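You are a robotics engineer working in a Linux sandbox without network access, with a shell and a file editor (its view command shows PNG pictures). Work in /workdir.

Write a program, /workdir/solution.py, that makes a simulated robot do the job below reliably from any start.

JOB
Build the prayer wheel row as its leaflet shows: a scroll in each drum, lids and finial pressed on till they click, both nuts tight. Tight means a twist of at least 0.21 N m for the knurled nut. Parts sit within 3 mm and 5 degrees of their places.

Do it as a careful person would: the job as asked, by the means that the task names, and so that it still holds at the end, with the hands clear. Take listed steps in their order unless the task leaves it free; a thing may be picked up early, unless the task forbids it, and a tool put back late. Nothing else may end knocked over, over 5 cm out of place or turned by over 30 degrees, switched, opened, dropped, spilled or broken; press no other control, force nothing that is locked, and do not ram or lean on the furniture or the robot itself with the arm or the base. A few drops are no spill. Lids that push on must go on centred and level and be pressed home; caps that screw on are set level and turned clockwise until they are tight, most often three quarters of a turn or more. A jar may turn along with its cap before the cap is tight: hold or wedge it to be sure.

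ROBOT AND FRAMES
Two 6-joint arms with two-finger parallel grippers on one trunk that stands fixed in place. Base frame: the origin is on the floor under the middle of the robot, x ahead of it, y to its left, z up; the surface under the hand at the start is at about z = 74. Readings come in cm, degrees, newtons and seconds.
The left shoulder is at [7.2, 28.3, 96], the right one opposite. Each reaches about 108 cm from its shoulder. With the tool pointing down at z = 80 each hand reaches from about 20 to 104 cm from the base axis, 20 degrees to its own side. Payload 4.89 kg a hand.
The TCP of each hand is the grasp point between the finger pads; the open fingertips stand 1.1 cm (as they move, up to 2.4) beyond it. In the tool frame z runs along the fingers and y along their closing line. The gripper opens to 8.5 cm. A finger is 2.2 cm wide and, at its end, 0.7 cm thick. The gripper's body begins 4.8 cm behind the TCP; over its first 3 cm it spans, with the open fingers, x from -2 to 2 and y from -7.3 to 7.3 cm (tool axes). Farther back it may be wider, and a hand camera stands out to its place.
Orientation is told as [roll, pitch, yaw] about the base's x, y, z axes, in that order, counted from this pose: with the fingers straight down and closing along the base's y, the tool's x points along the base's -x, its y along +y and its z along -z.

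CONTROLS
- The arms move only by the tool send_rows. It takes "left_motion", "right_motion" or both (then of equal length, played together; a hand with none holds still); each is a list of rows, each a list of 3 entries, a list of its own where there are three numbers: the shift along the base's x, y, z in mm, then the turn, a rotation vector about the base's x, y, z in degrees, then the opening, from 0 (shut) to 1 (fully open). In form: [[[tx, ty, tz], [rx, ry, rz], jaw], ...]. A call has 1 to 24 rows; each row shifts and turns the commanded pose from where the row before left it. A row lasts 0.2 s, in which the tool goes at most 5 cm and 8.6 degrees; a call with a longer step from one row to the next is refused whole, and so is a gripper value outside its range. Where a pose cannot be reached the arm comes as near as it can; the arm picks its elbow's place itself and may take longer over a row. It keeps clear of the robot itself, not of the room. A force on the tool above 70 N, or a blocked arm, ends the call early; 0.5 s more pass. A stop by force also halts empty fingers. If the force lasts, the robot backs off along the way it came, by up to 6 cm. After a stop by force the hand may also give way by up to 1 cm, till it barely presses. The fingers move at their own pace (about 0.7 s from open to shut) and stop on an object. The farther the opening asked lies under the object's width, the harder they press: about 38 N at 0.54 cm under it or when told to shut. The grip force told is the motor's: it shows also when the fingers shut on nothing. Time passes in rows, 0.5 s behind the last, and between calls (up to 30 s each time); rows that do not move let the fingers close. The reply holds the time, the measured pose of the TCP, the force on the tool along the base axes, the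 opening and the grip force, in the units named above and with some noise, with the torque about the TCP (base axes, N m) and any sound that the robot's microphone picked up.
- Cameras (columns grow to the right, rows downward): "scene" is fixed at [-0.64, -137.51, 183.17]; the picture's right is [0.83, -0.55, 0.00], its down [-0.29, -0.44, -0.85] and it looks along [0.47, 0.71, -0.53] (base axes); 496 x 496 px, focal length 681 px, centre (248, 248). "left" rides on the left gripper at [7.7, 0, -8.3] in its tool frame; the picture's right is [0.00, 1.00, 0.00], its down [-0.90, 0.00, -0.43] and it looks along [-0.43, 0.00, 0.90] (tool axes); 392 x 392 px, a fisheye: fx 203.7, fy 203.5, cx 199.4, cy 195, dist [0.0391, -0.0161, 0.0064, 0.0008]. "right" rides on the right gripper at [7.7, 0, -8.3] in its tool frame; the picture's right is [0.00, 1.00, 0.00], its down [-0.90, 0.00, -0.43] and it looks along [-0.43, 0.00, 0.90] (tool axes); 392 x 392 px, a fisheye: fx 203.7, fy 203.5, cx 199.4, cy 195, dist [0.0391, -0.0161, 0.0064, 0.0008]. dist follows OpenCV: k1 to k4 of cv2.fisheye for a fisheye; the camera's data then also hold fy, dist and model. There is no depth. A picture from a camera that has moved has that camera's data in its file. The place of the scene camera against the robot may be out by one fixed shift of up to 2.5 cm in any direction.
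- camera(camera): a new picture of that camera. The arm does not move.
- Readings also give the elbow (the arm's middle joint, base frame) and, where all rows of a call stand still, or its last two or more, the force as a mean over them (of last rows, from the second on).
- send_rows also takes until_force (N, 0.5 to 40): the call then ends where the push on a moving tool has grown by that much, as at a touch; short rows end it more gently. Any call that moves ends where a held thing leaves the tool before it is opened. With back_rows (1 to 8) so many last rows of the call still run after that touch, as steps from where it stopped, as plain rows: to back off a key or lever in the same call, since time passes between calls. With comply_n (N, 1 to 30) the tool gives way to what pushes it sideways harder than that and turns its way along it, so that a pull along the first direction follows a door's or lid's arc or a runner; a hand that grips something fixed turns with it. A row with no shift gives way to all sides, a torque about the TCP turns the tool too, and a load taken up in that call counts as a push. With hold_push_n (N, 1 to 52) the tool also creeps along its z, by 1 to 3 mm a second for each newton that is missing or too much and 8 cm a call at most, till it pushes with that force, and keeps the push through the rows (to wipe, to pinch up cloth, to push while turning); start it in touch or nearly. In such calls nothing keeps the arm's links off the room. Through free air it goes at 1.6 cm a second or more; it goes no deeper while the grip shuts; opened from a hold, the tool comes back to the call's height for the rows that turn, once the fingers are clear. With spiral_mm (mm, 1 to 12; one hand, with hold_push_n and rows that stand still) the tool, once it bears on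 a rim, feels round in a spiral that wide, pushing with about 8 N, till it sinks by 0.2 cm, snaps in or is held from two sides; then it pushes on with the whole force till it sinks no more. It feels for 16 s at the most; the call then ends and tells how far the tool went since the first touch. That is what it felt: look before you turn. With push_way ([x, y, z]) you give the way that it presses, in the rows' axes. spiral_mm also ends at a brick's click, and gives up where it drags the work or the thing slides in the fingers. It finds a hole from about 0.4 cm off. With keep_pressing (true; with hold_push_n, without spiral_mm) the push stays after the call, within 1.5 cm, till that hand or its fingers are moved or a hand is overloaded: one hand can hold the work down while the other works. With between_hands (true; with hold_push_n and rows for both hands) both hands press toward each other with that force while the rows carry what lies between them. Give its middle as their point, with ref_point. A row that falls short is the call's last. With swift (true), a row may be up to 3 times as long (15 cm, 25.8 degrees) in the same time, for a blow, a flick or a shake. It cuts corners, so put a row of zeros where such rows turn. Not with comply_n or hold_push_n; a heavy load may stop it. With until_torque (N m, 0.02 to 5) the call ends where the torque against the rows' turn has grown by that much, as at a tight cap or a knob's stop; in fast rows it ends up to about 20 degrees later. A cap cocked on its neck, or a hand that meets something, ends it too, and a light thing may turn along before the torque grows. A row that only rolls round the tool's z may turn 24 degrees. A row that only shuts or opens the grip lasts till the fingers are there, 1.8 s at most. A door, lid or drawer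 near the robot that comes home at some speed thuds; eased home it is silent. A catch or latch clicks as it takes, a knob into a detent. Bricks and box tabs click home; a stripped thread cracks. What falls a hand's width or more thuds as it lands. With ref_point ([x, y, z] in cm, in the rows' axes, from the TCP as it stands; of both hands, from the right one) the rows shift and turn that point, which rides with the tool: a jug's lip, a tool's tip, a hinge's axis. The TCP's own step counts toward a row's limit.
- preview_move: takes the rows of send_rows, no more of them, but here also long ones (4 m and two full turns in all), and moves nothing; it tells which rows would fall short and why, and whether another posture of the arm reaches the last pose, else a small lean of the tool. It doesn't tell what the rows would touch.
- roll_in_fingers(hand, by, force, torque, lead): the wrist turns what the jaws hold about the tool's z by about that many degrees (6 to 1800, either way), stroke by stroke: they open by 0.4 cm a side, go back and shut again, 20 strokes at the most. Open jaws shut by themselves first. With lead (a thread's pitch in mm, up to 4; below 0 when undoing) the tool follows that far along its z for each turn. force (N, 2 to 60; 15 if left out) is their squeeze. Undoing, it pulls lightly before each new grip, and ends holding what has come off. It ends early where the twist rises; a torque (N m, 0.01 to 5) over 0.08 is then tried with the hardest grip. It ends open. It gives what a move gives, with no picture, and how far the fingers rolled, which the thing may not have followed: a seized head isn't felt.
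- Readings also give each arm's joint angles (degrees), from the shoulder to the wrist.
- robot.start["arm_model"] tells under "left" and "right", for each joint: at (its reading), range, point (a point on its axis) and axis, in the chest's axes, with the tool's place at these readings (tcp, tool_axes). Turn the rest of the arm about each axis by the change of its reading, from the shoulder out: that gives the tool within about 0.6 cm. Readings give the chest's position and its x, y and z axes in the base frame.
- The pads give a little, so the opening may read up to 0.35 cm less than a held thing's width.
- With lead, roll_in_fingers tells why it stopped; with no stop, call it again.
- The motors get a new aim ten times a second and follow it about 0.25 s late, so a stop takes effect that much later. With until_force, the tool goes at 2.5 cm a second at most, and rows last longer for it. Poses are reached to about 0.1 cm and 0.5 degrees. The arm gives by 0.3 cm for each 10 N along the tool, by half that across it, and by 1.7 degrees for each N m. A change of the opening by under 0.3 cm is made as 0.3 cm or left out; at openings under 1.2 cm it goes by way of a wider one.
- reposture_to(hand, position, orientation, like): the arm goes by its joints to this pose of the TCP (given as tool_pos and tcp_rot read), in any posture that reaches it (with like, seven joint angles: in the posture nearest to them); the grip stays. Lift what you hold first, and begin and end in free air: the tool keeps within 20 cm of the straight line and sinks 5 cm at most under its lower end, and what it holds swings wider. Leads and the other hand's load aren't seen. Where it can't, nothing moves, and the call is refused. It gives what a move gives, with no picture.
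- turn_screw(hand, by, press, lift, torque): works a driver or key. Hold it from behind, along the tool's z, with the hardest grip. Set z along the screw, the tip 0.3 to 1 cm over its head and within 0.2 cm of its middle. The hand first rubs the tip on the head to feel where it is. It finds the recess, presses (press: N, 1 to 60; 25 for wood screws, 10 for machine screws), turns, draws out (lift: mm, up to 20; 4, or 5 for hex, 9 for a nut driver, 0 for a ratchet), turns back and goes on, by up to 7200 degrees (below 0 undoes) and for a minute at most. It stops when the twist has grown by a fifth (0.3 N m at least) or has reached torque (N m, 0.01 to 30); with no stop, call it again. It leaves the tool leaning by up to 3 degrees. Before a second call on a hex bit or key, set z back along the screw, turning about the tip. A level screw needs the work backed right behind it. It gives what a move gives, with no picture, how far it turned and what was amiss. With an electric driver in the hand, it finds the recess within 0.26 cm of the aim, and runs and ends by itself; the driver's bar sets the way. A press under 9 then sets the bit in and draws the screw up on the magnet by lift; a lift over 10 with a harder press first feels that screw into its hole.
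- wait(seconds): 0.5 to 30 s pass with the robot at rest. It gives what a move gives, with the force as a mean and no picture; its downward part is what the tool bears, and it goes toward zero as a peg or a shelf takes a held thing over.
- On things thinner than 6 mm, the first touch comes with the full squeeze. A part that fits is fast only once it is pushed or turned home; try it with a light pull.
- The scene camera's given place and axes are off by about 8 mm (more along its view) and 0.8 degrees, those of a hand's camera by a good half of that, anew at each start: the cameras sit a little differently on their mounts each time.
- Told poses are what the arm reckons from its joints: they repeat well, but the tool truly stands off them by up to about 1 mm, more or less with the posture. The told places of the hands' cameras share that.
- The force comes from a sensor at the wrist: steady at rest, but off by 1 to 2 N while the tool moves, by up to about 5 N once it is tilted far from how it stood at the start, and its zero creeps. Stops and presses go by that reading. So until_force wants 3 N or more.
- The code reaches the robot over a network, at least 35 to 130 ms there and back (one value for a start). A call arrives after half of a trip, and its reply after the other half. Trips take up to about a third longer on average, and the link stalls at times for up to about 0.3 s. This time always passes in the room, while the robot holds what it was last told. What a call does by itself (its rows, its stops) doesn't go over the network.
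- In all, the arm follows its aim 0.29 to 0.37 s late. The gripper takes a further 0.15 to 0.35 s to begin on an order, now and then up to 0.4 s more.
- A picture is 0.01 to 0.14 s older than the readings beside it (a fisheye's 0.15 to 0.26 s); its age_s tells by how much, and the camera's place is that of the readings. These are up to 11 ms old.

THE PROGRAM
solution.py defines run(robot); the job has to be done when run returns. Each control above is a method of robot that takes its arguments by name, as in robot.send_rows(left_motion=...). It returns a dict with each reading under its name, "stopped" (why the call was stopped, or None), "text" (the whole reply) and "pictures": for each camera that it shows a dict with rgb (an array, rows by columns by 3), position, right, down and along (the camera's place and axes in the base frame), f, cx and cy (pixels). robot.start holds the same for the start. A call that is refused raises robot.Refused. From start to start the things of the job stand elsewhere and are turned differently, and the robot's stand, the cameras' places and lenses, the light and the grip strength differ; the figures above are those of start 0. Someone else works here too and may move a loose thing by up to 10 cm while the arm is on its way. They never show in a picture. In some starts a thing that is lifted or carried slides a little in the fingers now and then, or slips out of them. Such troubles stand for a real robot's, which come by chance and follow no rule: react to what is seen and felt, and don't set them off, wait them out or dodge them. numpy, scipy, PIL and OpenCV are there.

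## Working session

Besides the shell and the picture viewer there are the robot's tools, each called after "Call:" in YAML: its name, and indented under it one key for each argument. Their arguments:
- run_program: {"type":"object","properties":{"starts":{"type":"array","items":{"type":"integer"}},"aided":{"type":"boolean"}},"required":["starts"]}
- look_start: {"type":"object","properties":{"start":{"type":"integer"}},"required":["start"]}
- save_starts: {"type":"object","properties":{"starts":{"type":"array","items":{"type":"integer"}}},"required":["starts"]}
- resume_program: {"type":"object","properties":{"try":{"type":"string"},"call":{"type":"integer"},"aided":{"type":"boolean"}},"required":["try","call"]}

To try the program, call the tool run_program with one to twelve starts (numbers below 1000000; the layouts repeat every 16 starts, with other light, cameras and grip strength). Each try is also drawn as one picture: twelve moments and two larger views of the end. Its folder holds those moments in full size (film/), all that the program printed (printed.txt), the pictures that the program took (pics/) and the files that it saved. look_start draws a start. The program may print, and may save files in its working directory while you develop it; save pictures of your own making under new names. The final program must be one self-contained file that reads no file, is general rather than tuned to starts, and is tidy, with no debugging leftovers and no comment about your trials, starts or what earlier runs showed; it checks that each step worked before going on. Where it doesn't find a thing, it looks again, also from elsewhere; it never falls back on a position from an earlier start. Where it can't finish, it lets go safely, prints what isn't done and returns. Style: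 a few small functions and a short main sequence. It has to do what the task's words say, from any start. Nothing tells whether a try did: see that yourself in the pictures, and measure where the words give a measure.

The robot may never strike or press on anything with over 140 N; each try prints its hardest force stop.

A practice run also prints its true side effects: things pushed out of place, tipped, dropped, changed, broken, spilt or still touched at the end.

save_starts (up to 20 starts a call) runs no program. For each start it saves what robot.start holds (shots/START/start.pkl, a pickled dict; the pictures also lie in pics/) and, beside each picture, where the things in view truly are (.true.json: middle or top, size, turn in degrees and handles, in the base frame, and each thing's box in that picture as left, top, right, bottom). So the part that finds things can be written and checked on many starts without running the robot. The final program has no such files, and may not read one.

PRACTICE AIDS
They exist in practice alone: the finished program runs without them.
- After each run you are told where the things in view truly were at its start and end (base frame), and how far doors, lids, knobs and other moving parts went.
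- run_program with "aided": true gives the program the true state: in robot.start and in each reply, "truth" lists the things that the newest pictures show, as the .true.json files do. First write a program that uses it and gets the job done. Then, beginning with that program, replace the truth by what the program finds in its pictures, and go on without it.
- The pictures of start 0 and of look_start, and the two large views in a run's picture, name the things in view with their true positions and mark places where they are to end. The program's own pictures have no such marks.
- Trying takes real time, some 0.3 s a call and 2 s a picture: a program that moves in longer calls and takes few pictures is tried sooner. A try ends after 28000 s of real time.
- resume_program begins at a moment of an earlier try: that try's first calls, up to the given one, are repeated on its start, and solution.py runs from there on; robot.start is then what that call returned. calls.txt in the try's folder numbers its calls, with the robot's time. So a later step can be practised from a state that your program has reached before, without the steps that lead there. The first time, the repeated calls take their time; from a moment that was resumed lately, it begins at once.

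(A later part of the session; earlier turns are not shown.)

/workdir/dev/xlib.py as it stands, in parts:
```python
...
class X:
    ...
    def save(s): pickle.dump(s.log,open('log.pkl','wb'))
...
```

Call:
run_program:
  starts: [157,158,159,160,161,162,163,164,165,166,167,168]

```text
start 157: the program ran to its end; ended at 2026 s after 703 calls; force stops 0; side effects: none; picture: runs/039_start157/film.png
truly, at the start (base frame, cm): bearing collar middle [91.0, -1.5, 74.6], turned 144.0 degrees; copper drum middle [98.2, 40.6, 76.6], turned 9.0 degrees; prayer scroll middle [54.3, 7.4, 75.9], turned 95.0 degrees; bearing collar middle [71.6, 13.8, 74.6], turned 89.0 degrees; copper drum middle [71.8, 24.2, 76.6], turned 44.0 degrees; prayer scroll middle [71.1, 32.5, 75.9], turned -87.0 degrees; bearing collar middle [55.7, -9.9, 74.6], turned -36.0 degrees; copper drum middle [83.4, 50.4, 76.6], turned -168.0 degrees; prayer scroll middle [109.8, 24.5, 75.9], turned -84.0 degrees; turned post middle [59.6, -16.0, 78.5], turned -170.0 degrees; turned post middle [92.4, -17.9, 78.5], turned 118.0 degrees; top beam middle [71.2, -25.4, 75.1], turned -85.0 degrees; ridged roof middle [79.7, -25.1, 76.2], turned -89.0 degrees; drum lid middle [80.5, 25.0, 75.4], turned 12.0 degrees; drum lid middle [70.6, 43.4, 75.4], turned -110.0 degrees; drum lid middle [82.0, 40.1, 75.4], turned -109.0 degrees
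truly, at the end (base frame, cm): copper drum middle [82.9, -4.0, 80.2], turned -40.0 degrees; copper drum middle [82.9, 10.0, 80.2], turned 5.0 degrees; copper drum middle [82.9, 3.0, 80.2], turned 128.0 degrees; turned post middle [82.9, -9.8, 80.9], turned -117.0 degrees; turned post middle [82.9, 15.8, 80.9], turned 173.0 degrees; top beam middle [82.9, 2.9, 86.5], turned 90.0 degrees; ridged roof middle [82.9, 2.9, 89.0], turned -90.0 degrees; drum lid middle [82.9, -4.0, 83.6], turned 76.0 degrees; drum lid middle [82.9, 10.0, 83.6], turned -133.0 degrees; drum lid middle [82.9, 3.0, 83.6], turned -142.0 degrees; knurled nut middle [82.9, -9.8, 88.0], turned 95.0 degrees; knurled nut middle [83.0, 15.8, 88.0], turned -19.0 degrees; roof finial middle [82.9, 2.9, 92.1], turned -128.0 degrees
Mishap: the collar has slipped out of the fingers.
Mishap: the collar was not gripped.
Mishap: the scroll has slipped out of the fingers.
Mishap: the lid has slid in the fingers.
Mishap: the lid has slipped out of the fingers.
Mishap: the lid has slipped out of the fingers.
Mishap: the nut is not where it was.
Mishap: the nut has slipped out of the fingers.
The prayer wheel row is built.

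start 158: the program ran to its end; ended at 1445 s after 494 calls; force stops 0; side effects: none; picture: runs/039_start158/film.png
truly, at the start (base frame, cm): bearing collar middle [70.5, 24.3, 74.6], turned -75.0 degrees; copper drum middle [73.3, 15.3, 76.6], turned -111.0 degrees; prayer scroll middle [104.9, 36.1, 75.9], turned -92.0 degrees; bearing collar middle [60.7, 8.3, 74.6], turned -85.0 degrees; copper drum middle [78.8, 37.7, 76.6], turned 149.0 degrees; prayer scroll middle [90.7, 46.4, 75.9], turned 132.0 degrees; bearing collar middle [91.9, 16.6, 74.6], turned -139.0 degrees; copper drum middle [57.8, 41.2, 76.6], turned 85.0 degrees; prayer scroll middle [94.7, 37.4, 75.9], turned 30.0 degrees; turned post middle [101.5, -25.3, 78.5], turned -65.0 degrees; turned post middle [92.9, -2.9, 78.5], turned 130.0 degrees; top beam middle [80.7, -28.4, 75.1], turned -65.0 degrees; ridged roof middle [54.5, -11.5, 76.2], turned 77.0 degrees; drum lid middle [93.6, 27.0, 75.4], turned 96.0 degrees; drum lid middle [95.2, 8.9, 75.4], turned -138.0 degrees; drum lid middle [71.3, 53.7, 75.4], turned -160.0 degrees
truly, at the end (base frame, cm): copper drum middle [83.0, 15.1, 80.2], turned -145.0 degrees; copper drum middle [82.9, 1.1, 80.2], turned 98.0 degrees; copper drum middle [82.9, 8.1, 80.2], turned 44.0 degrees; turned post middle [82.9, 20.8, 80.9], turned 2.0 degrees; turned post middle [82.9, -4.8, 80.9], turned 160.0 degrees; top beam middle [83.0, 8.1, 86.5], turned 90.0 degrees; ridged roof middle [82.9, 8.2, 89.0], turned 90.0 degrees; drum lid middle [82.9, 8.1, 83.6], turned 75.0 degrees; drum lid middle [82.9, 1.1, 83.6], turned -89.0 degrees; drum lid middle [83.0, 15.1, 83.6], turned 173.0 degrees; knurled nut middle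 [82.9, -4.8, 88.0], turned -178.0 degrees; knurled nut middle [82.9, 20.8, 88.0], turned -45.0 degrees; roof finial middle [82.9, 8.2, 92.1], turned -129.0 degrees
Mishap: the scroll has slipped out of the fingers.
The prayer wheel row is built.

start 159: the program ran to its end; ended at 1337 s after 474 calls; force stops 0; side effects: none; picture: runs/039_start159/film.png
truly, at the start (base frame, cm): bearing collar middle [44.2, -60.7, 74.6], turned -127.0 degrees; copper drum middle [68.5, -25.7, 76.6], turned 170.0 degrees; prayer scroll middle [82.6, -7.6, 75.9], turned -85.0 degrees; bearing collar middle [76.7, -62.9, 74.6], turned 14.0 degrees; copper drum middle [99.0, -9.2, 76.6], turned 123.0 degrees; prayer scroll middle [66.6, 0.3, 75.9], turned -154.0 degrees; bearing collar middle [55.5, -36.3, 74.6], turned 152.0 degrees; copper drum middle [37.9, -40.8, 76.6], turned 156.0 degrees; prayer scroll middle [58.9, -2.5, 75.9], turned -99.0 degrees; turned post middle [77.0, -84.7, 78.5], turned 156.0 degrees; turned post middle [83.0, -91.9, 78.5], turned 19.0 degrees; top beam middle [57.2, -74.8, 75.1], turned -92.0 degrees; ridged roof middle [64.8, -74.2, 76.2], turned -93.0 degrees; drum lid middle [59.6, -12.9, 75.4], turned -82.0 degrees; drum lid middle [79.8, -37.7, 75.4], turned -15.0 degrees; drum lid middle [53.9, -23.0, 75.4], turned 39.0 degrees
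truly, at the end (base frame, cm): copper drum middle [68.1, -47.0, 80.2], turned 120.0 degrees; copper drum middle [68.1, -54.0, 80.2], turned 53.0 degrees; copper drum middle [68.1, -40.0, 80.2], turned 112.0 degrees; prayer scroll middle [68.1, -40.0, 80.1], turned 74.0 degrees; turned post middle [68.0, -59.8, 80.9], turned 143.0 degrees; turned post middle [68.0, -34.2, 80.9], turned 128.0 degrees; top beam middle [68.0, -46.9, 86.5], turned -90.0 degrees; ridged roof middle [68.0, -47.0, 89.0], turned 90.0 degrees; drum lid middle [68.1, -47.0, 83.6], turned -132.0 degrees; drum lid middle [68.1, -54.0, 83.6], turned 2.0 degrees; drum lid middle [68.1, -40.0, 83.6], turned 1.0 degrees; knurled nut middle [68.0, -59.8, 88.0], turned -151.0 degrees; knurled nut middle [68.0, -34.2, 88.0], turned -145.0 degrees; roof finial middle [68.0, -47.0, 92.1], turned -50.0 degrees
Mishap: the scroll has slipped out of the fingers.
Mishap: the scroll has slipped out of the fingers.
The prayer wheel row is built.

start 160: the program ran to its end; ended at 1822 s after 608 calls; force stops 0; side effects: none; picture: runs/039_start160/film.png
truly, at the start (base frame, cm): bearing collar middle [83.1, 22.3, 74.6], turned 90.0 degrees; copper drum middle [67.7, 10.0, 76.6], turned -173.0 degrees; prayer scroll middle [70.1, 0.2, 75.9], turned 171.0 degrees; bearing collar middle [57.3, 16.8, 74.6], turned 70.0 degrees; copper drum middle [56.5, 32.0, 76.6], turned -101.0 degrees; prayer scroll middle [87.9, 32.5, 75.9], turned -80.0 degrees; bearing collar middle [75.1, -15.4, 74.6], turned -49.0 degrees; copper drum middle [80.8, 37.0, 76.6], turned 82.0 degrees; prayer scroll middle [91.0, 41.5, 75.9], turned 57.0 degrees; turned post middle [111.9, -32.3, 78.5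], turned 88.0 degrees; turned post middle [92.8, -19.1, 78.5], turned -159.0 degrees; top beam middle [55.1, -8.7, 75.1], turned 125.0 degrees; ridged roof middle [87.8, -37.3, 76.2], turned -76.0 degrees; drum lid middle [93.9, -11.9, 75.4], turned 76.0 degrees; drum lid middle [97.6, 30.1, 75.4], turned -1.0 degrees; drum lid middle [101.9, 21.8, 75.4], turned -168.0 degrees
truly, at the end (base frame, cm): copper drum middle [83.0, -9.1, 80.2], turned -162.0 degrees; copper drum middle [83.0, 5.0, 80.2], turned -141.0 degrees; copper drum middle [83.0, -2.1, 80.2], turned 33.0 degrees; turned post middle [83.0, 10.7, 80.9], turned 53.0 degrees; turned post middle [82.9, -14.9, 80.9], turned -95.0 degrees; top beam middle [83.0, -2.2, 86.5], turned -90.0 degrees; ridged roof middle [83.0, -2.2, 89.0], turned 90.0 degrees; drum lid middle [83.0, -9.1, 83.6], turned 43.0 degrees; drum lid middle [83.0, 5.0, 83.6], turned -21.0 degrees; drum lid middle [83.0, -2.1, 83.6], turned -177.0 degrees; knurled nut middle [83.0, 10.7, 88.0], turned 78.0 degrees; knurled nut middle [82.9, -14.9, 88.0], turned 2.0 degrees; roof finial middle [83.0, -2.2, 92.1], turned -130.0 degrees
Mishap: the collar was not gripped.
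Mishap: the collar has slid in the fingers.
Mishap: the nut has slipped out of the fingers.
Mishap: the roof has slipped out of the fingers.
The prayer wheel row is built.

start 161: the program ran to its end; ended at 1394 s after 481 calls; force stops 0; side effects: none; picture: runs/039_start161/film.png
truly, at the start (base frame, cm): bearing collar middle [95.6, 7.9, 74.6], turned -105.0 degrees; copper drum middle [93.9, 23.0, 76.6], turned -116.0 degrees; prayer scroll middle [68.3, 38.4, 75.9], turned -170.0 degrees; bearing collar middle [69.6, -2.0, 74.6], turned 88.0 degrees; copper drum middle [58.5, 15.1, 76.6], turned 49.0 degrees; prayer scroll middle [111.2, 44.8, 75.9], turned 100.0 degrees; bearing collar middle [77.9, 29.0, 74.6], turned -3.0 degrees; copper drum middle [92.6, 44.0, 76.6], turned -102.0 degrees; prayer scroll middle [86.1, 28.7, 75.9], turned -153.0 degrees; turned post middle [86.1, -24.2, 78.5], turned -113.0 degrees; turned post middle [97.1, -4.5, 78.5], turned -26.0 degrees; top beam middle [64.6, -21.8, 75.1], turned -176.0 degrees; ridged roof middle [78.9, -43.1, 76.2], turned -145.0 degrees; drum lid middle [95.1, 32.0, 75.4], turned 70.0 degrees; drum lid middle [74.6, 60.0, 75.4], turned 80.0 degrees; drum lid middle [84.7, 62.5, 75.4], turned 54.0 degrees
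truly, at the end (base frame, cm): copper drum middle [83.0, 1.0, 80.2], turned -137.0 degrees; copper drum middle [83.0, 8.0, 80.2], turned 129.0 degrees; copper drum middle [83.0, 15.0, 80.2], turned -151.0 degrees; turned post middle [82.9, -4.8, 80.9], turned -52.0 degrees; turned post middle [83.1, 20.8, 80.9], turned 2.0 degrees; top beam middle [83.1, 8.1, 86.5], turned 90.0 degrees; ridged roof middle [83.2, 8.0, 89.0], turned -90.0 degrees; drum lid middle [83.0, 1.0, 83.6], turned 47.0 degrees; drum lid middle [83.0, 15.0, 83.6], turned 48.0 degrees; drum lid middle [83.0, 8.0, 83.6], turned 12.0 degrees; knurled nut middle [82.9, -4.8, 88.0], turned -108.0 degrees; knurled nut middle [83.0, 20.8, 88.0], turned 91.0 degrees; roof finial middle [83.2, 8.0, 92.1], turned 99.0 degrees
The prayer wheel row is built.

start 162: the program ran to its end; ended at 1313 s after 451 calls; force stops 0; side effects: none; picture: runs/039_start162/film.png
truly, at the start (base frame, cm): bearing collar middle [66.7, 14.5, 74.6], turned 179.0 degrees; copper drum middle [90.0, 57.7, 76.6], turned -87.0 degrees; prayer scroll middle [94.0, 30.7, 75.9], turned -84.0 degrees; bearing collar middle [74.8, 21.9, 74.6], turned 42.0 degrees; copper drum middle [63.5, 27.2, 76.6], turned 102.0 degrees; prayer scroll middle [71.2, 37.2, 75.9], turned -79.0 degrees; bearing collar middle [63.4, 5.1, 74.6], turned 156.0 degrees; copper drum middle [61.4, 58.1, 76.6], turned 133.0 degrees; prayer scroll middle [90.1, 48.2, 75.9], turned 159.0 degrees; turned post middle [96.6, 8.0, 78.5], turned 168.0 degrees; turned post middle [94.2, -24.6, 78.5], turned 43.0 degrees; top beam middle [69.0, -23.1, 75.1], turned -93.0 degrees; ridged roof middle [82.4, -22.0, 76.2], turned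 -75.0 degrees; drum lid middle [83.2, 34.3, 75.4], turned -60.0 degrees; drum lid middle [79.9, 60.2, 75.4], turned -68.0 degrees; drum lid middle [67.3, 49.0, 75.4], turned 54.0 degrees
truly, at the end (base frame, cm): copper drum middle [83.0, 1.0, 80.2], turned -145.0 degrees; copper drum middle [83.0, 15.0, 80.2], turned 61.0 degrees; copper drum middle [83.0, 7.9, 80.2], turned 73.0 degrees; turned post middle [83.0, 20.8, 80.9], turned -107.0 degrees; turned post middle [83.0, -4.9, 80.9], turned 103.0 degrees; top beam middle [83.0, 8.1, 86.5], turned -90.0 degrees; ridged roof middle [83.0, 8.0, 89.0], turned -90.0 degrees; drum lid middle [83.0, 1.0, 83.6], turned -88.0 degrees; drum lid middle [83.0, 7.9, 83.6], turned -109.0 degrees; drum lid middle [83.0, 15.0, 83.6], turned 21.0 degrees; knurled nut middle [83.0, -4.8, 88.0], turned -76.0 degrees; knurled nut middle [83.0, 20.8, 88.0], turned -105.0 degrees; roof finial middle [83.0, 8.0, 92.1], turned -92.0 degrees
The prayer wheel row is built.

start 163: the program ran to its end; ended at 1682 s after 580 calls; force stops 0; side effects: none; picture: runs/039_start163/film.png
truly, at the start (base frame, cm): bearing collar middle [67.2, -7.8, 74.6], turned 152.0 degrees; copper drum middle [63.1, 21.0, 76.6], turned -73.0 degrees; prayer scroll middle [93.5, 7.1, 75.9], turned -44.0 degrees; bearing collar middle [66.9, -17.0, 74.6], turned 152.0 degrees; copper drum middle [92.2, 17.0, 76.6], turned -155.0 degrees; prayer scroll middle [93.3, 27.5, 75.9], turned 14.0 degrees; bearing collar middle [65.6, -25.4, 74.6], turned 13.0 degrees; copper drum middle [91.9, 44.2, 76.6], turned 95.0 degrees; prayer scroll middle [65.1, 34.5, 75.9], turned 147.0 degrees; turned post middle [59.6, -30.5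, 78.5], turned -151.0 degrees; turned post middle [65.4, -30.3, 78.5], turned -175.0 degrees; top beam middle [100.3, -30.7, 75.1], turned -87.0 degrees; ridged roof middle [87.6, -30.0, 76.2], turned -86.0 degrees; drum lid middle [80.9, 37.4, 75.4], turned -176.0 degrees; drum lid middle [68.9, 1.0, 75.4], turned -135.0 degrees; drum lid middle [78.1, 22.3, 75.4], turned 72.0 degrees
truly, at the end (base frame, cm): copper drum middle [83.0, 5.1, 80.2], turned -107.0 degrees; copper drum middle [83.0, -8.9, 80.2], turned 175.0 degrees; copper drum middle [83.0, -1.8, 80.2], turned 44.0 degrees; turned post middle [83.0, -14.8, 80.9], turned -98.0 degrees; turned post middle [83.0, 10.9, 80.9], turned 177.0 degrees; top beam middle [83.0, -2.0, 86.5], turned -90.0 degrees; ridged roof middle [83.0, -1.9, 89.0], turned 89.0 degrees; drum lid middle [83.0, 5.1, 83.6], turned 152.0 degrees; drum lid middle [83.0, -8.9, 83.6], turned -138.0 degrees; drum lid middle [83.0, -1.8, 83.6], turned 47.0 degrees; knurled nut middle [83.0, -14.7, 88.0], turned 109.0 degrees; knurled nut middle [82.9, 10.9, 88.0], turned 154.0 degrees; roof finial middle [83.0, -1.9, 92.1], turned 124.0 degrees
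Mishap: the collar has slipped out of the fingers.
Mishap: the collar was not gripped.
Mishap: the lid has slipped out of the fingers.
Mishap: the post has slid in the fingers.
The prayer wheel row is built.

start 164: the program ran to its end; ended at 1374 s after 477 calls; force stops 0; side effects: none; picture: runs/039_start164/film.png
truly, at the start (base frame, cm): bearing collar middle [58.7, 11.0, 74.6], turned -63.0 degrees; copper drum middle [72.2, 12.8, 76.6], turned -154.0 degrees; prayer scroll middle [93.3, 0.3, 75.9], turned 56.0 degrees; bearing collar middle [97.9, -17.5, 74.6], turned 171.0 degrees; copper drum middle [65.8, -8.6, 76.6], turned -154.0 degrees; prayer scroll middle [88.7, 24.7, 75.9], turned 16.0 degrees; bearing collar middle [89.3, -35.8, 74.6], turned 144.0 degrees; copper drum middle [55.9, 23.6, 76.6], turned 104.0 degrees; prayer scroll middle [75.1, 21.1, 75.9], turned -42.0 degrees; turned post middle [60.4, -33.1, 78.5], turned 174.0 degrees; turned post middle [73.8, -15.7, 78.5], turned 114.0 degrees; top beam middle [70.5, -34.9, 75.1], turned -91.0 degrees; ridged roof middle [80.1, -34.6, 76.2], turned -90.0 degrees; drum lid middle [93.7, 35.6, 75.4], turned -70.0 degrees; drum lid middle [95.3, 15.0, 75.4], turned 138.0 degrees; drum lid middle [75.5, 28.2, 75.4], turned 180.0 degrees
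truly, at the end (base frame, cm): copper drum middle [83.0, 0.1, 80.2], turned 175.0 degrees; copper drum middle [83.0, -7.0, 80.2], turned -144.0 degrees; copper drum middle [83.0, -14.0, 80.2], turned 113.0 degrees; turned post middle [83.0, -19.8, 80.9], turned -126.0 degrees; turned post middle [82.9, 5.9, 80.9], turned 84.0 degrees; top beam middle [83.0, -6.8, 86.5], turned 90.0 degrees; ridged roof middle [83.1, -6.8, 89.0], turned -90.0 degrees; drum lid middle [83.0, -7.0, 83.6], turned -102.0 degrees; drum lid middle [83.0, -14.0, 83.6], turned 129.0 degrees; drum lid middle [83.0, 0.1, 83.6], turned 160.0 degrees; knurled nut middle [82.9, 5.9, 88.0], turned 111.0 degrees; knurled nut middle [83.0, -19.7, 88.0], turned -82.0 degrees; roof finial middle [83.1, -6.8, 92.1], turned -136.0 degrees
Mishap: the drum was not gripped.
The prayer wheel row is built.

start 165: the program ran to its end; ended at 1475 s after 525 calls; force stops 0; side effects: none; picture: runs/039_start165/film.png
truly, at the start (base frame, cm): bearing collar middle [72.4, 30.0, 74.6], turned 60.0 degrees; copper drum middle [68.7, 42.9, 76.6], turned -9.0 degrees; prayer scroll middle [94.0, 24.4, 75.9], turned -118.0 degrees; bearing collar middle [74.4, -5.9, 74.6], turned -2.0 degrees; copper drum middle [53.9, 29.0, 76.6], turned -21.0 degrees; prayer scroll middle [71.4, 7.7, 75.9], turned 78.0 degrees; bearing collar middle [66.1, 22.2, 74.6], turned 152.0 degrees; copper drum middle [58.4, 20.1, 76.6], turned -19.0 degrees; prayer scroll middle [89.8, 50.0, 75.9], turned -77.0 degrees; turned post middle [69.4, 1.7, 78.5], turned -176.0 degrees; turned post middle [94.9, 9.3, 78.5], turned -110.0 degrees; top beam middle [62.9, -16.3, 75.1], turned -88.0 degrees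; ridged roof middle [82.3, -26.5, 76.2], turned 124.0 degrees; drum lid middle [84.8, 27.3, 75.4], turned 91.0 degrees; drum lid middle [72.3, 59.8, 75.4], turned -41.0 degrees; drum lid middle [98.2, 43.5, 75.4], turned 89.0 degrees
truly, at the end (base frame, cm): bearing collar middle [83.0, 8.1, 77.0], turned 48.0 degrees; copper drum middle [83.0, 1.1, 80.2], turned -58.0 degrees; bearing collar middle [83.0, 1.1, 77.0], turned -24.0 degrees; copper drum middle [83.0, 8.1, 80.2], turned -50.0 degrees; copper drum middle [82.9, 15.1, 80.2], turned -49.0 degrees; turned post middle [82.8, 20.9, 80.9], turned 142.0 degrees; turned post middle [83.0, -4.7, 80.9], turned -118.0 degrees; top beam middle [82.9, 8.2, 86.5], turned -90.0 degrees; ridged roof middle [83.0, 8.1, 89.0], turned -90.0 degrees; drum lid middle [83.0, 8.1, 83.6], turned 119.0 degrees; drum lid middle [82.9, 15.1, 83.6], turned -88.0 degrees; drum lid middle [83.0, 1.1, 83.6], turned 48.0 degrees; knurled nut middle [83.0, -4.7, 88.0], turned 79.0 degrees; knurled nut middle [82.9, 20.9, 88.0], turned 27.0 degrees; roof finial middle [83.0, 8.1, 92.1], turned 102.0 degrees
Mishap: the finial has slipped out of the fingers.
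Mishap: the collar was not gripped.
Mishap: the post has slid in the fingers.
Mishap: the finial has slipped out of the fingers.
The prayer wheel row is built.

start 166: the program ran to its end; ended at 1409 s after 459 calls; force stops 0; side effects: none; picture: runs/039_start166/film.png
truly, at the start (base frame, cm): bearing collar middle [61.6, 6.2, 74.6], turned 76.0 degrees; copper drum middle [72.7, 5.3, 76.6], turned -64.0 degrees; prayer scroll middle [104.9, 34.0, 75.9], turned -22.0 degrees; bearing collar middle [71.8, -13.2, 74.6], turned 14.0 degrees; copper drum middle [57.0, 25.4, 76.6], turned -173.0 degrees; prayer scroll middle [67.9, 15.7, 75.9], turned 31.0 degrees; bearing collar middle [60.0, -23.8, 74.6], turned -64.0 degrees; copper drum middle [84.0, 11.1, 76.6], turned 165.0 degrees; prayer scroll middle [97.7, -9.7, 75.9], turned -135.0 degrees; turned post middle [64.1, -17.5, 78.5], turned -126.0 degrees; turned post middle [94.1, -47.0, 78.5], turned 126.0 degrees; top beam middle [71.3, -46.4, 75.1], turned -90.0 degrees; ridged roof middle [82.6, -47.1, 76.2], turned -106.0 degrees; drum lid middle [81.3, 22.8, 75.4], turned 122.0 degrees; drum lid middle [100.8, 22.1, 75.4], turned 170.0 degrees; drum lid middle [78.2, 38.9, 75.4], turned 149.0 degrees
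truly, at the end (base frame, cm): copper drum middle [82.9, -12.1, 80.2], turned -64.0 degrees; copper drum middle [83.0, -19.0, 80.2], turned -172.0 degrees; copper drum middle [82.9, -5.0, 80.2], turned 117.0 degrees; turned post middle [82.9, -24.9, 80.9], turned -76.0 degrees; turned post middle [82.9, 0.7, 80.9], turned -161.0 degrees; top beam middle [83.0, -12.1, 86.5], turned 90.0 degrees; ridged roof middle [83.0, -12.1, 89.0], turned -90.0 degrees; drum lid middle [82.9, -12.1, 83.6], turned 77.0 degrees; drum lid middle [83.0, -19.0, 83.6], turned 157.0 degrees; drum lid middle [82.9, -5.0, 83.6], turned 112.0 degrees; knurled nut middle [82.9, -24.8, 88.0], turned 159.0 degrees; knurled nut middle [82.9, 0.8, 88.0], turned 61.0 degrees; roof finial middle [83.0, -12.1, 92.1], turned -100.0 degrees
The prayer wheel row is built.

start 167: the program ran to its end; ended at 1366 s after 479 calls; force stops 0; side effects: none; picture: runs/039_start167/film.png
truly, at the start (base frame, cm): bearing collar middle [59.6, 20.3, 74.6], turned -139.0 degrees; copper drum middle [76.8, 56.4, 76.6], turned 41.0 degrees; prayer scroll middle [68.7, 11.5, 75.9], turned -78.0 degrees; bearing collar middle [66.3, -2.6, 74.6], turned -131.0 degrees; copper drum middle [94.4, 49.1, 76.6], turned 170.0 degrees; prayer scroll middle [68.1, 31.6, 75.9], turned -173.0 degrees; bearing collar middle [64.3, -10.6, 74.6], turned -119.0 degrees; copper drum middle [57.3, 41.6, 76.6], turned -101.0 degrees; prayer scroll middle [93.5, 34.6, 75.9], turned -17.0 degrees; turned post middle [91.0, 5.8, 78.5], turned -37.0 degrees; turned post middle [75.4, 2.2, 78.5], turned 73.0 degrees; top beam middle [73.0, -29.0, 75.1], turned -90.0 degrees; ridged roof middle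 [89.7, -27.2, 76.2], turned 157.0 degrees; drum lid middle [76.1, 36.9, 75.4], turned -76.0 degrees; drum lid middle [80.4, 24.5, 75.4], turned 42.0 degrees; drum lid middle [108.7, 30.3, 75.4], turned -175.0 degrees
truly, at the end (base frame, cm): copper drum middle [83.0, 3.1, 80.2], turned -20.0 degrees; copper drum middle [83.0, -3.9, 80.2], turned 122.0 degrees; copper drum middle [83.0, 10.1, 80.2], turned -158.0 degrees; turned post middle [83.0, -9.7, 80.9], turned -70.0 degrees; turned post middle [83.0, 15.8, 80.9], turned 34.0 degrees; top beam middle [82.9, 3.0, 86.5], turned 90.0 degrees; ridged roof middle [82.9, 3.0, 89.0], turned -90.0 degrees; drum lid middle [83.0, 10.1, 83.6], turned -103.0 degrees; drum lid middle [83.0, 3.1, 83.6], turned 21.0 degrees; drum lid middle [83.0, -3.9, 83.6], turned -178.0 degrees; knurled nut middle [83.0, 15.9, 88.0], turned 72.0 degrees; knurled nut middle [83.0, -9.7, 88.0], turned 62.0 degrees; roof finial middle [82.9, 3.0, 92.1], turned -94.0 degrees
The prayer wheel row is built.

start 168: the program ran to its end; ended at 1375 s after 468 calls; force stops 0; side effects: none; picture: runs/039_start168/film.png
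truly, at the start (base frame, cm): bearing collar middle [73.8, 9.6, 74.6], turned 21.0 degrees; copper drum middle [84.5, 32.1, 76.6], turned -129.0 degrees; prayer scroll middle [92.2, 12.2, 75.9], turned -141.0 degrees; bearing collar middle [86.9, -27.7, 74.6], turned 90.0 degrees; copper drum middle [71.5, 20.5, 76.6], turned -109.0 degrees; prayer scroll middle [57.5, 37.5, 75.9], turned 50.0 degrees; bearing collar middle [74.1, 0.1, 74.6], turned 62.0 degrees; copper drum middle [53.2, 9.8, 76.6], turned 111.0 degrees; prayer scroll middle [99.9, 32.6, 75.9], turned -112.0 degrees; turned post middle [86.7, -41.4, 78.5], turned 161.0 degrees; turned post middle [75.1, -8.4, 78.5], turned -69.0 degrees; top beam middle [74.1, -33.2, 75.1], turned -93.0 degrees; ridged roof middle [60.9, -38.0, 76.2], turned -128.0 degrees; drum lid middle [91.2, 21.7, 75.4], turned -173.0 degrees; drum lid middle [53.5, 21.6, 75.4], turned -123.0 degrees; drum lid middle [76.5, 42.4, 75.4], turned -152.0 degrees
truly, at the end (base frame, cm): copper drum middle [82.9, -9.0, 80.2], turned -168.0 degrees; copper drum middle [82.9, -2.1, 80.2], turned -145.0 degrees; copper drum middle [82.9, 5.0, 80.2], turned 92.0 degrees; turned post middle [82.9, 10.9, 80.9], turned -152.0 degrees; turned post middle [82.9, -14.8, 80.9], turned -28.0 degrees; top beam middle [82.8, -2.1, 86.5], turned 90.0 degrees; ridged roof middle [82.8, -2.1, 89.0], turned -90.0 degrees; drum lid middle [82.9, -9.0, 83.6], turned 157.0 degrees; drum lid middle [82.9, 5.0, 83.6], turned -132.0 degrees; drum lid middle [82.9, -2.1, 83.6], turned -178.0 degrees; knurled nut middle [82.9, 10.8, 88.0], turned -26.0 degrees; knurled nut middle [82.9, -14.8, 88.0], turned 67.0 degrees; roof finial middle [82.8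, -2.1, 92.1], turned 88.0 degrees
Mishap: the scroll was not gripped.
The prayer wheel row is built.
```

```bash
cd /workdir && cmp solution.py runs/039_start168/solution.py && echo same && grep -n "open(\|pickle\|truth\|trace\|TODO\|start [0-9]\|import os\|print(" solution.py; grep -n "#" solution.py | grep -v "# ------" | cut -c1-150; cat runs/039_start*/printed.txt | sed 's/the [a-z]* //' | sort | uniq -c; for s in 157 158 159 160 161 162 163 164 165 166 167 168; do grep -c "slipped" runs/039_start$s/printed.txt; done | tr '\n' ' '; python - <<'E'
from PIL import Image
W=Image.new('RGB',(1600,1200))
for k,s in enumerate(range(157,169)):
    W.paste(Image.open(f'/workdir/runs/039_start{s}/film/'+sorted(__import__('os').listdir(f'/workdir/runs/039_start{s}/film'))[-1]).convert('RGB').resize((400,400),Image.LANCZOS),(k%4*400,k//4*400))
W.save('/tmp/a.png')
E
```

```text
same
1429:            print(f"Mishap: {trouble}.")
1449:            print(f"Mishap: {trouble}.")
1470:        print(f"Giving up: {trouble}.")
1473:    print("Not done: " + "; ".join(left) + "." if left else "The prayer wheel row is built.")
24:CAMERA = (7.7, 0, -8.3)  # in the tool frame
297:    places: tuple   # along the base
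298:    tip: float      # where it meets the rod, pegs or pin
299:    stop: float     # how far down the hand takes it
300:    seat: float     # where it ends
301:    width: float    # between the pads
302:    bite: float     # how near to its foot the fingertips come
303:    jaw: float = 0  # the opening asked for to grip it
304:    leans: tuple = (0, 8, 16, 24, 32)  # of the hand that puts it on, the best first
305:    press: float = 0  # how far over its foot the fingertips press it home, if it clicks
831:GAPE = 1.3  # how much wider than a part the fingers open
832:LOOK = 7.0  # how far over a part the hand stops to look
940:    width: float  # none if the thing is not gripped but drawn along
943:    place: float = None  # none if the thing is only set down elsewhere
949:    SWING = 90  # how far a part can be turned between lifting it and setting it down
1078:        self.last_seen = self.middle  # where the part that was handled last was
1079:        self.fresh = []               # parts that have just been seen from close by
1080:        self.failed = []              # tool poses in which a grip has failed
1309:    if step.kind is not FINIAL and has_slid(arm.load, gripped, view):  # stood up, the finial glints differently
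1325:        stuck_on_rod = last - 0.4 < height < step.tip - 1.2  # let go there, it slides on by itself
1335:    if not arm.holding:  # it has slipped onto the thread, and is taken again there
1366:    if likeness(thing, [arm.look()], []) > (0.1 if thing.kind.round else 0.35):  # red shows under beam and roof, too
      4 Mishap: has slid in the fingers.
     14 Mishap: has slipped out of the fingers.
      1 Mishap: is not where it was.
      6 Mishap: was not gripped.
     12 The prayer wheel row is built.
5 1 2 2 0 0 2 0 2 0 0 0 
```

View /tmp/a.png

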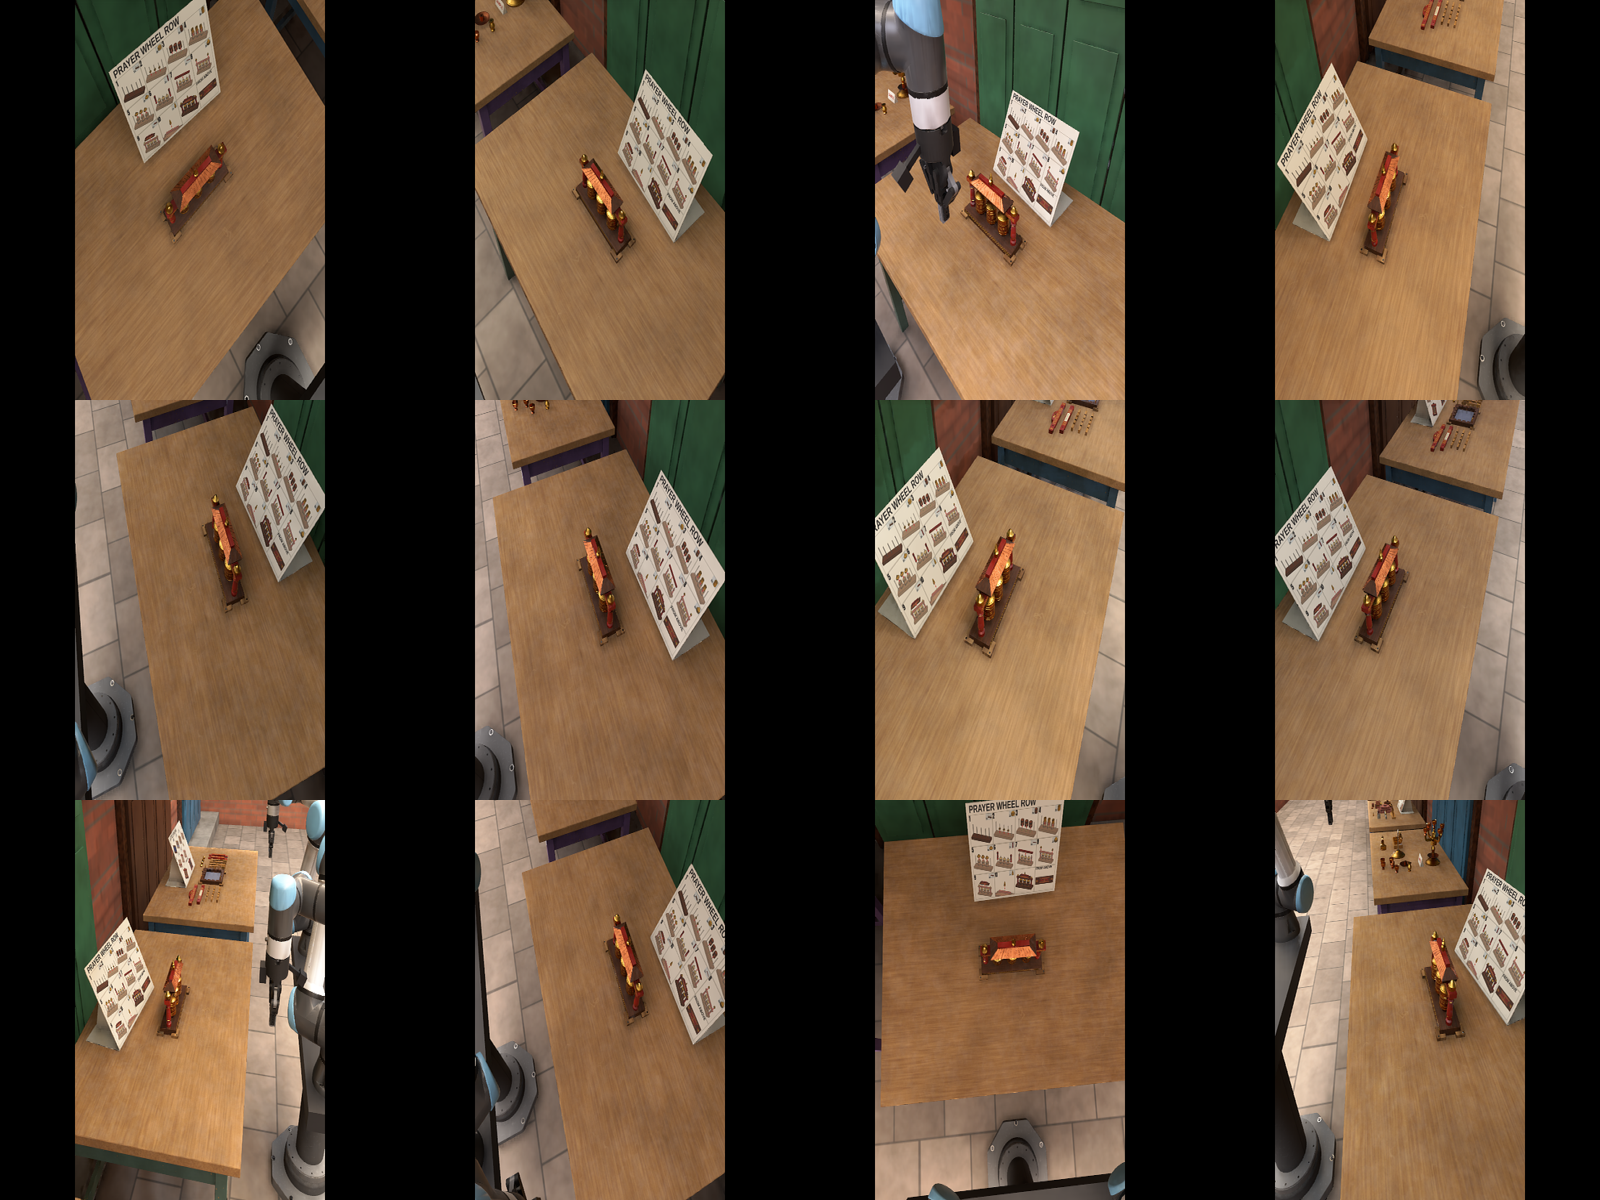

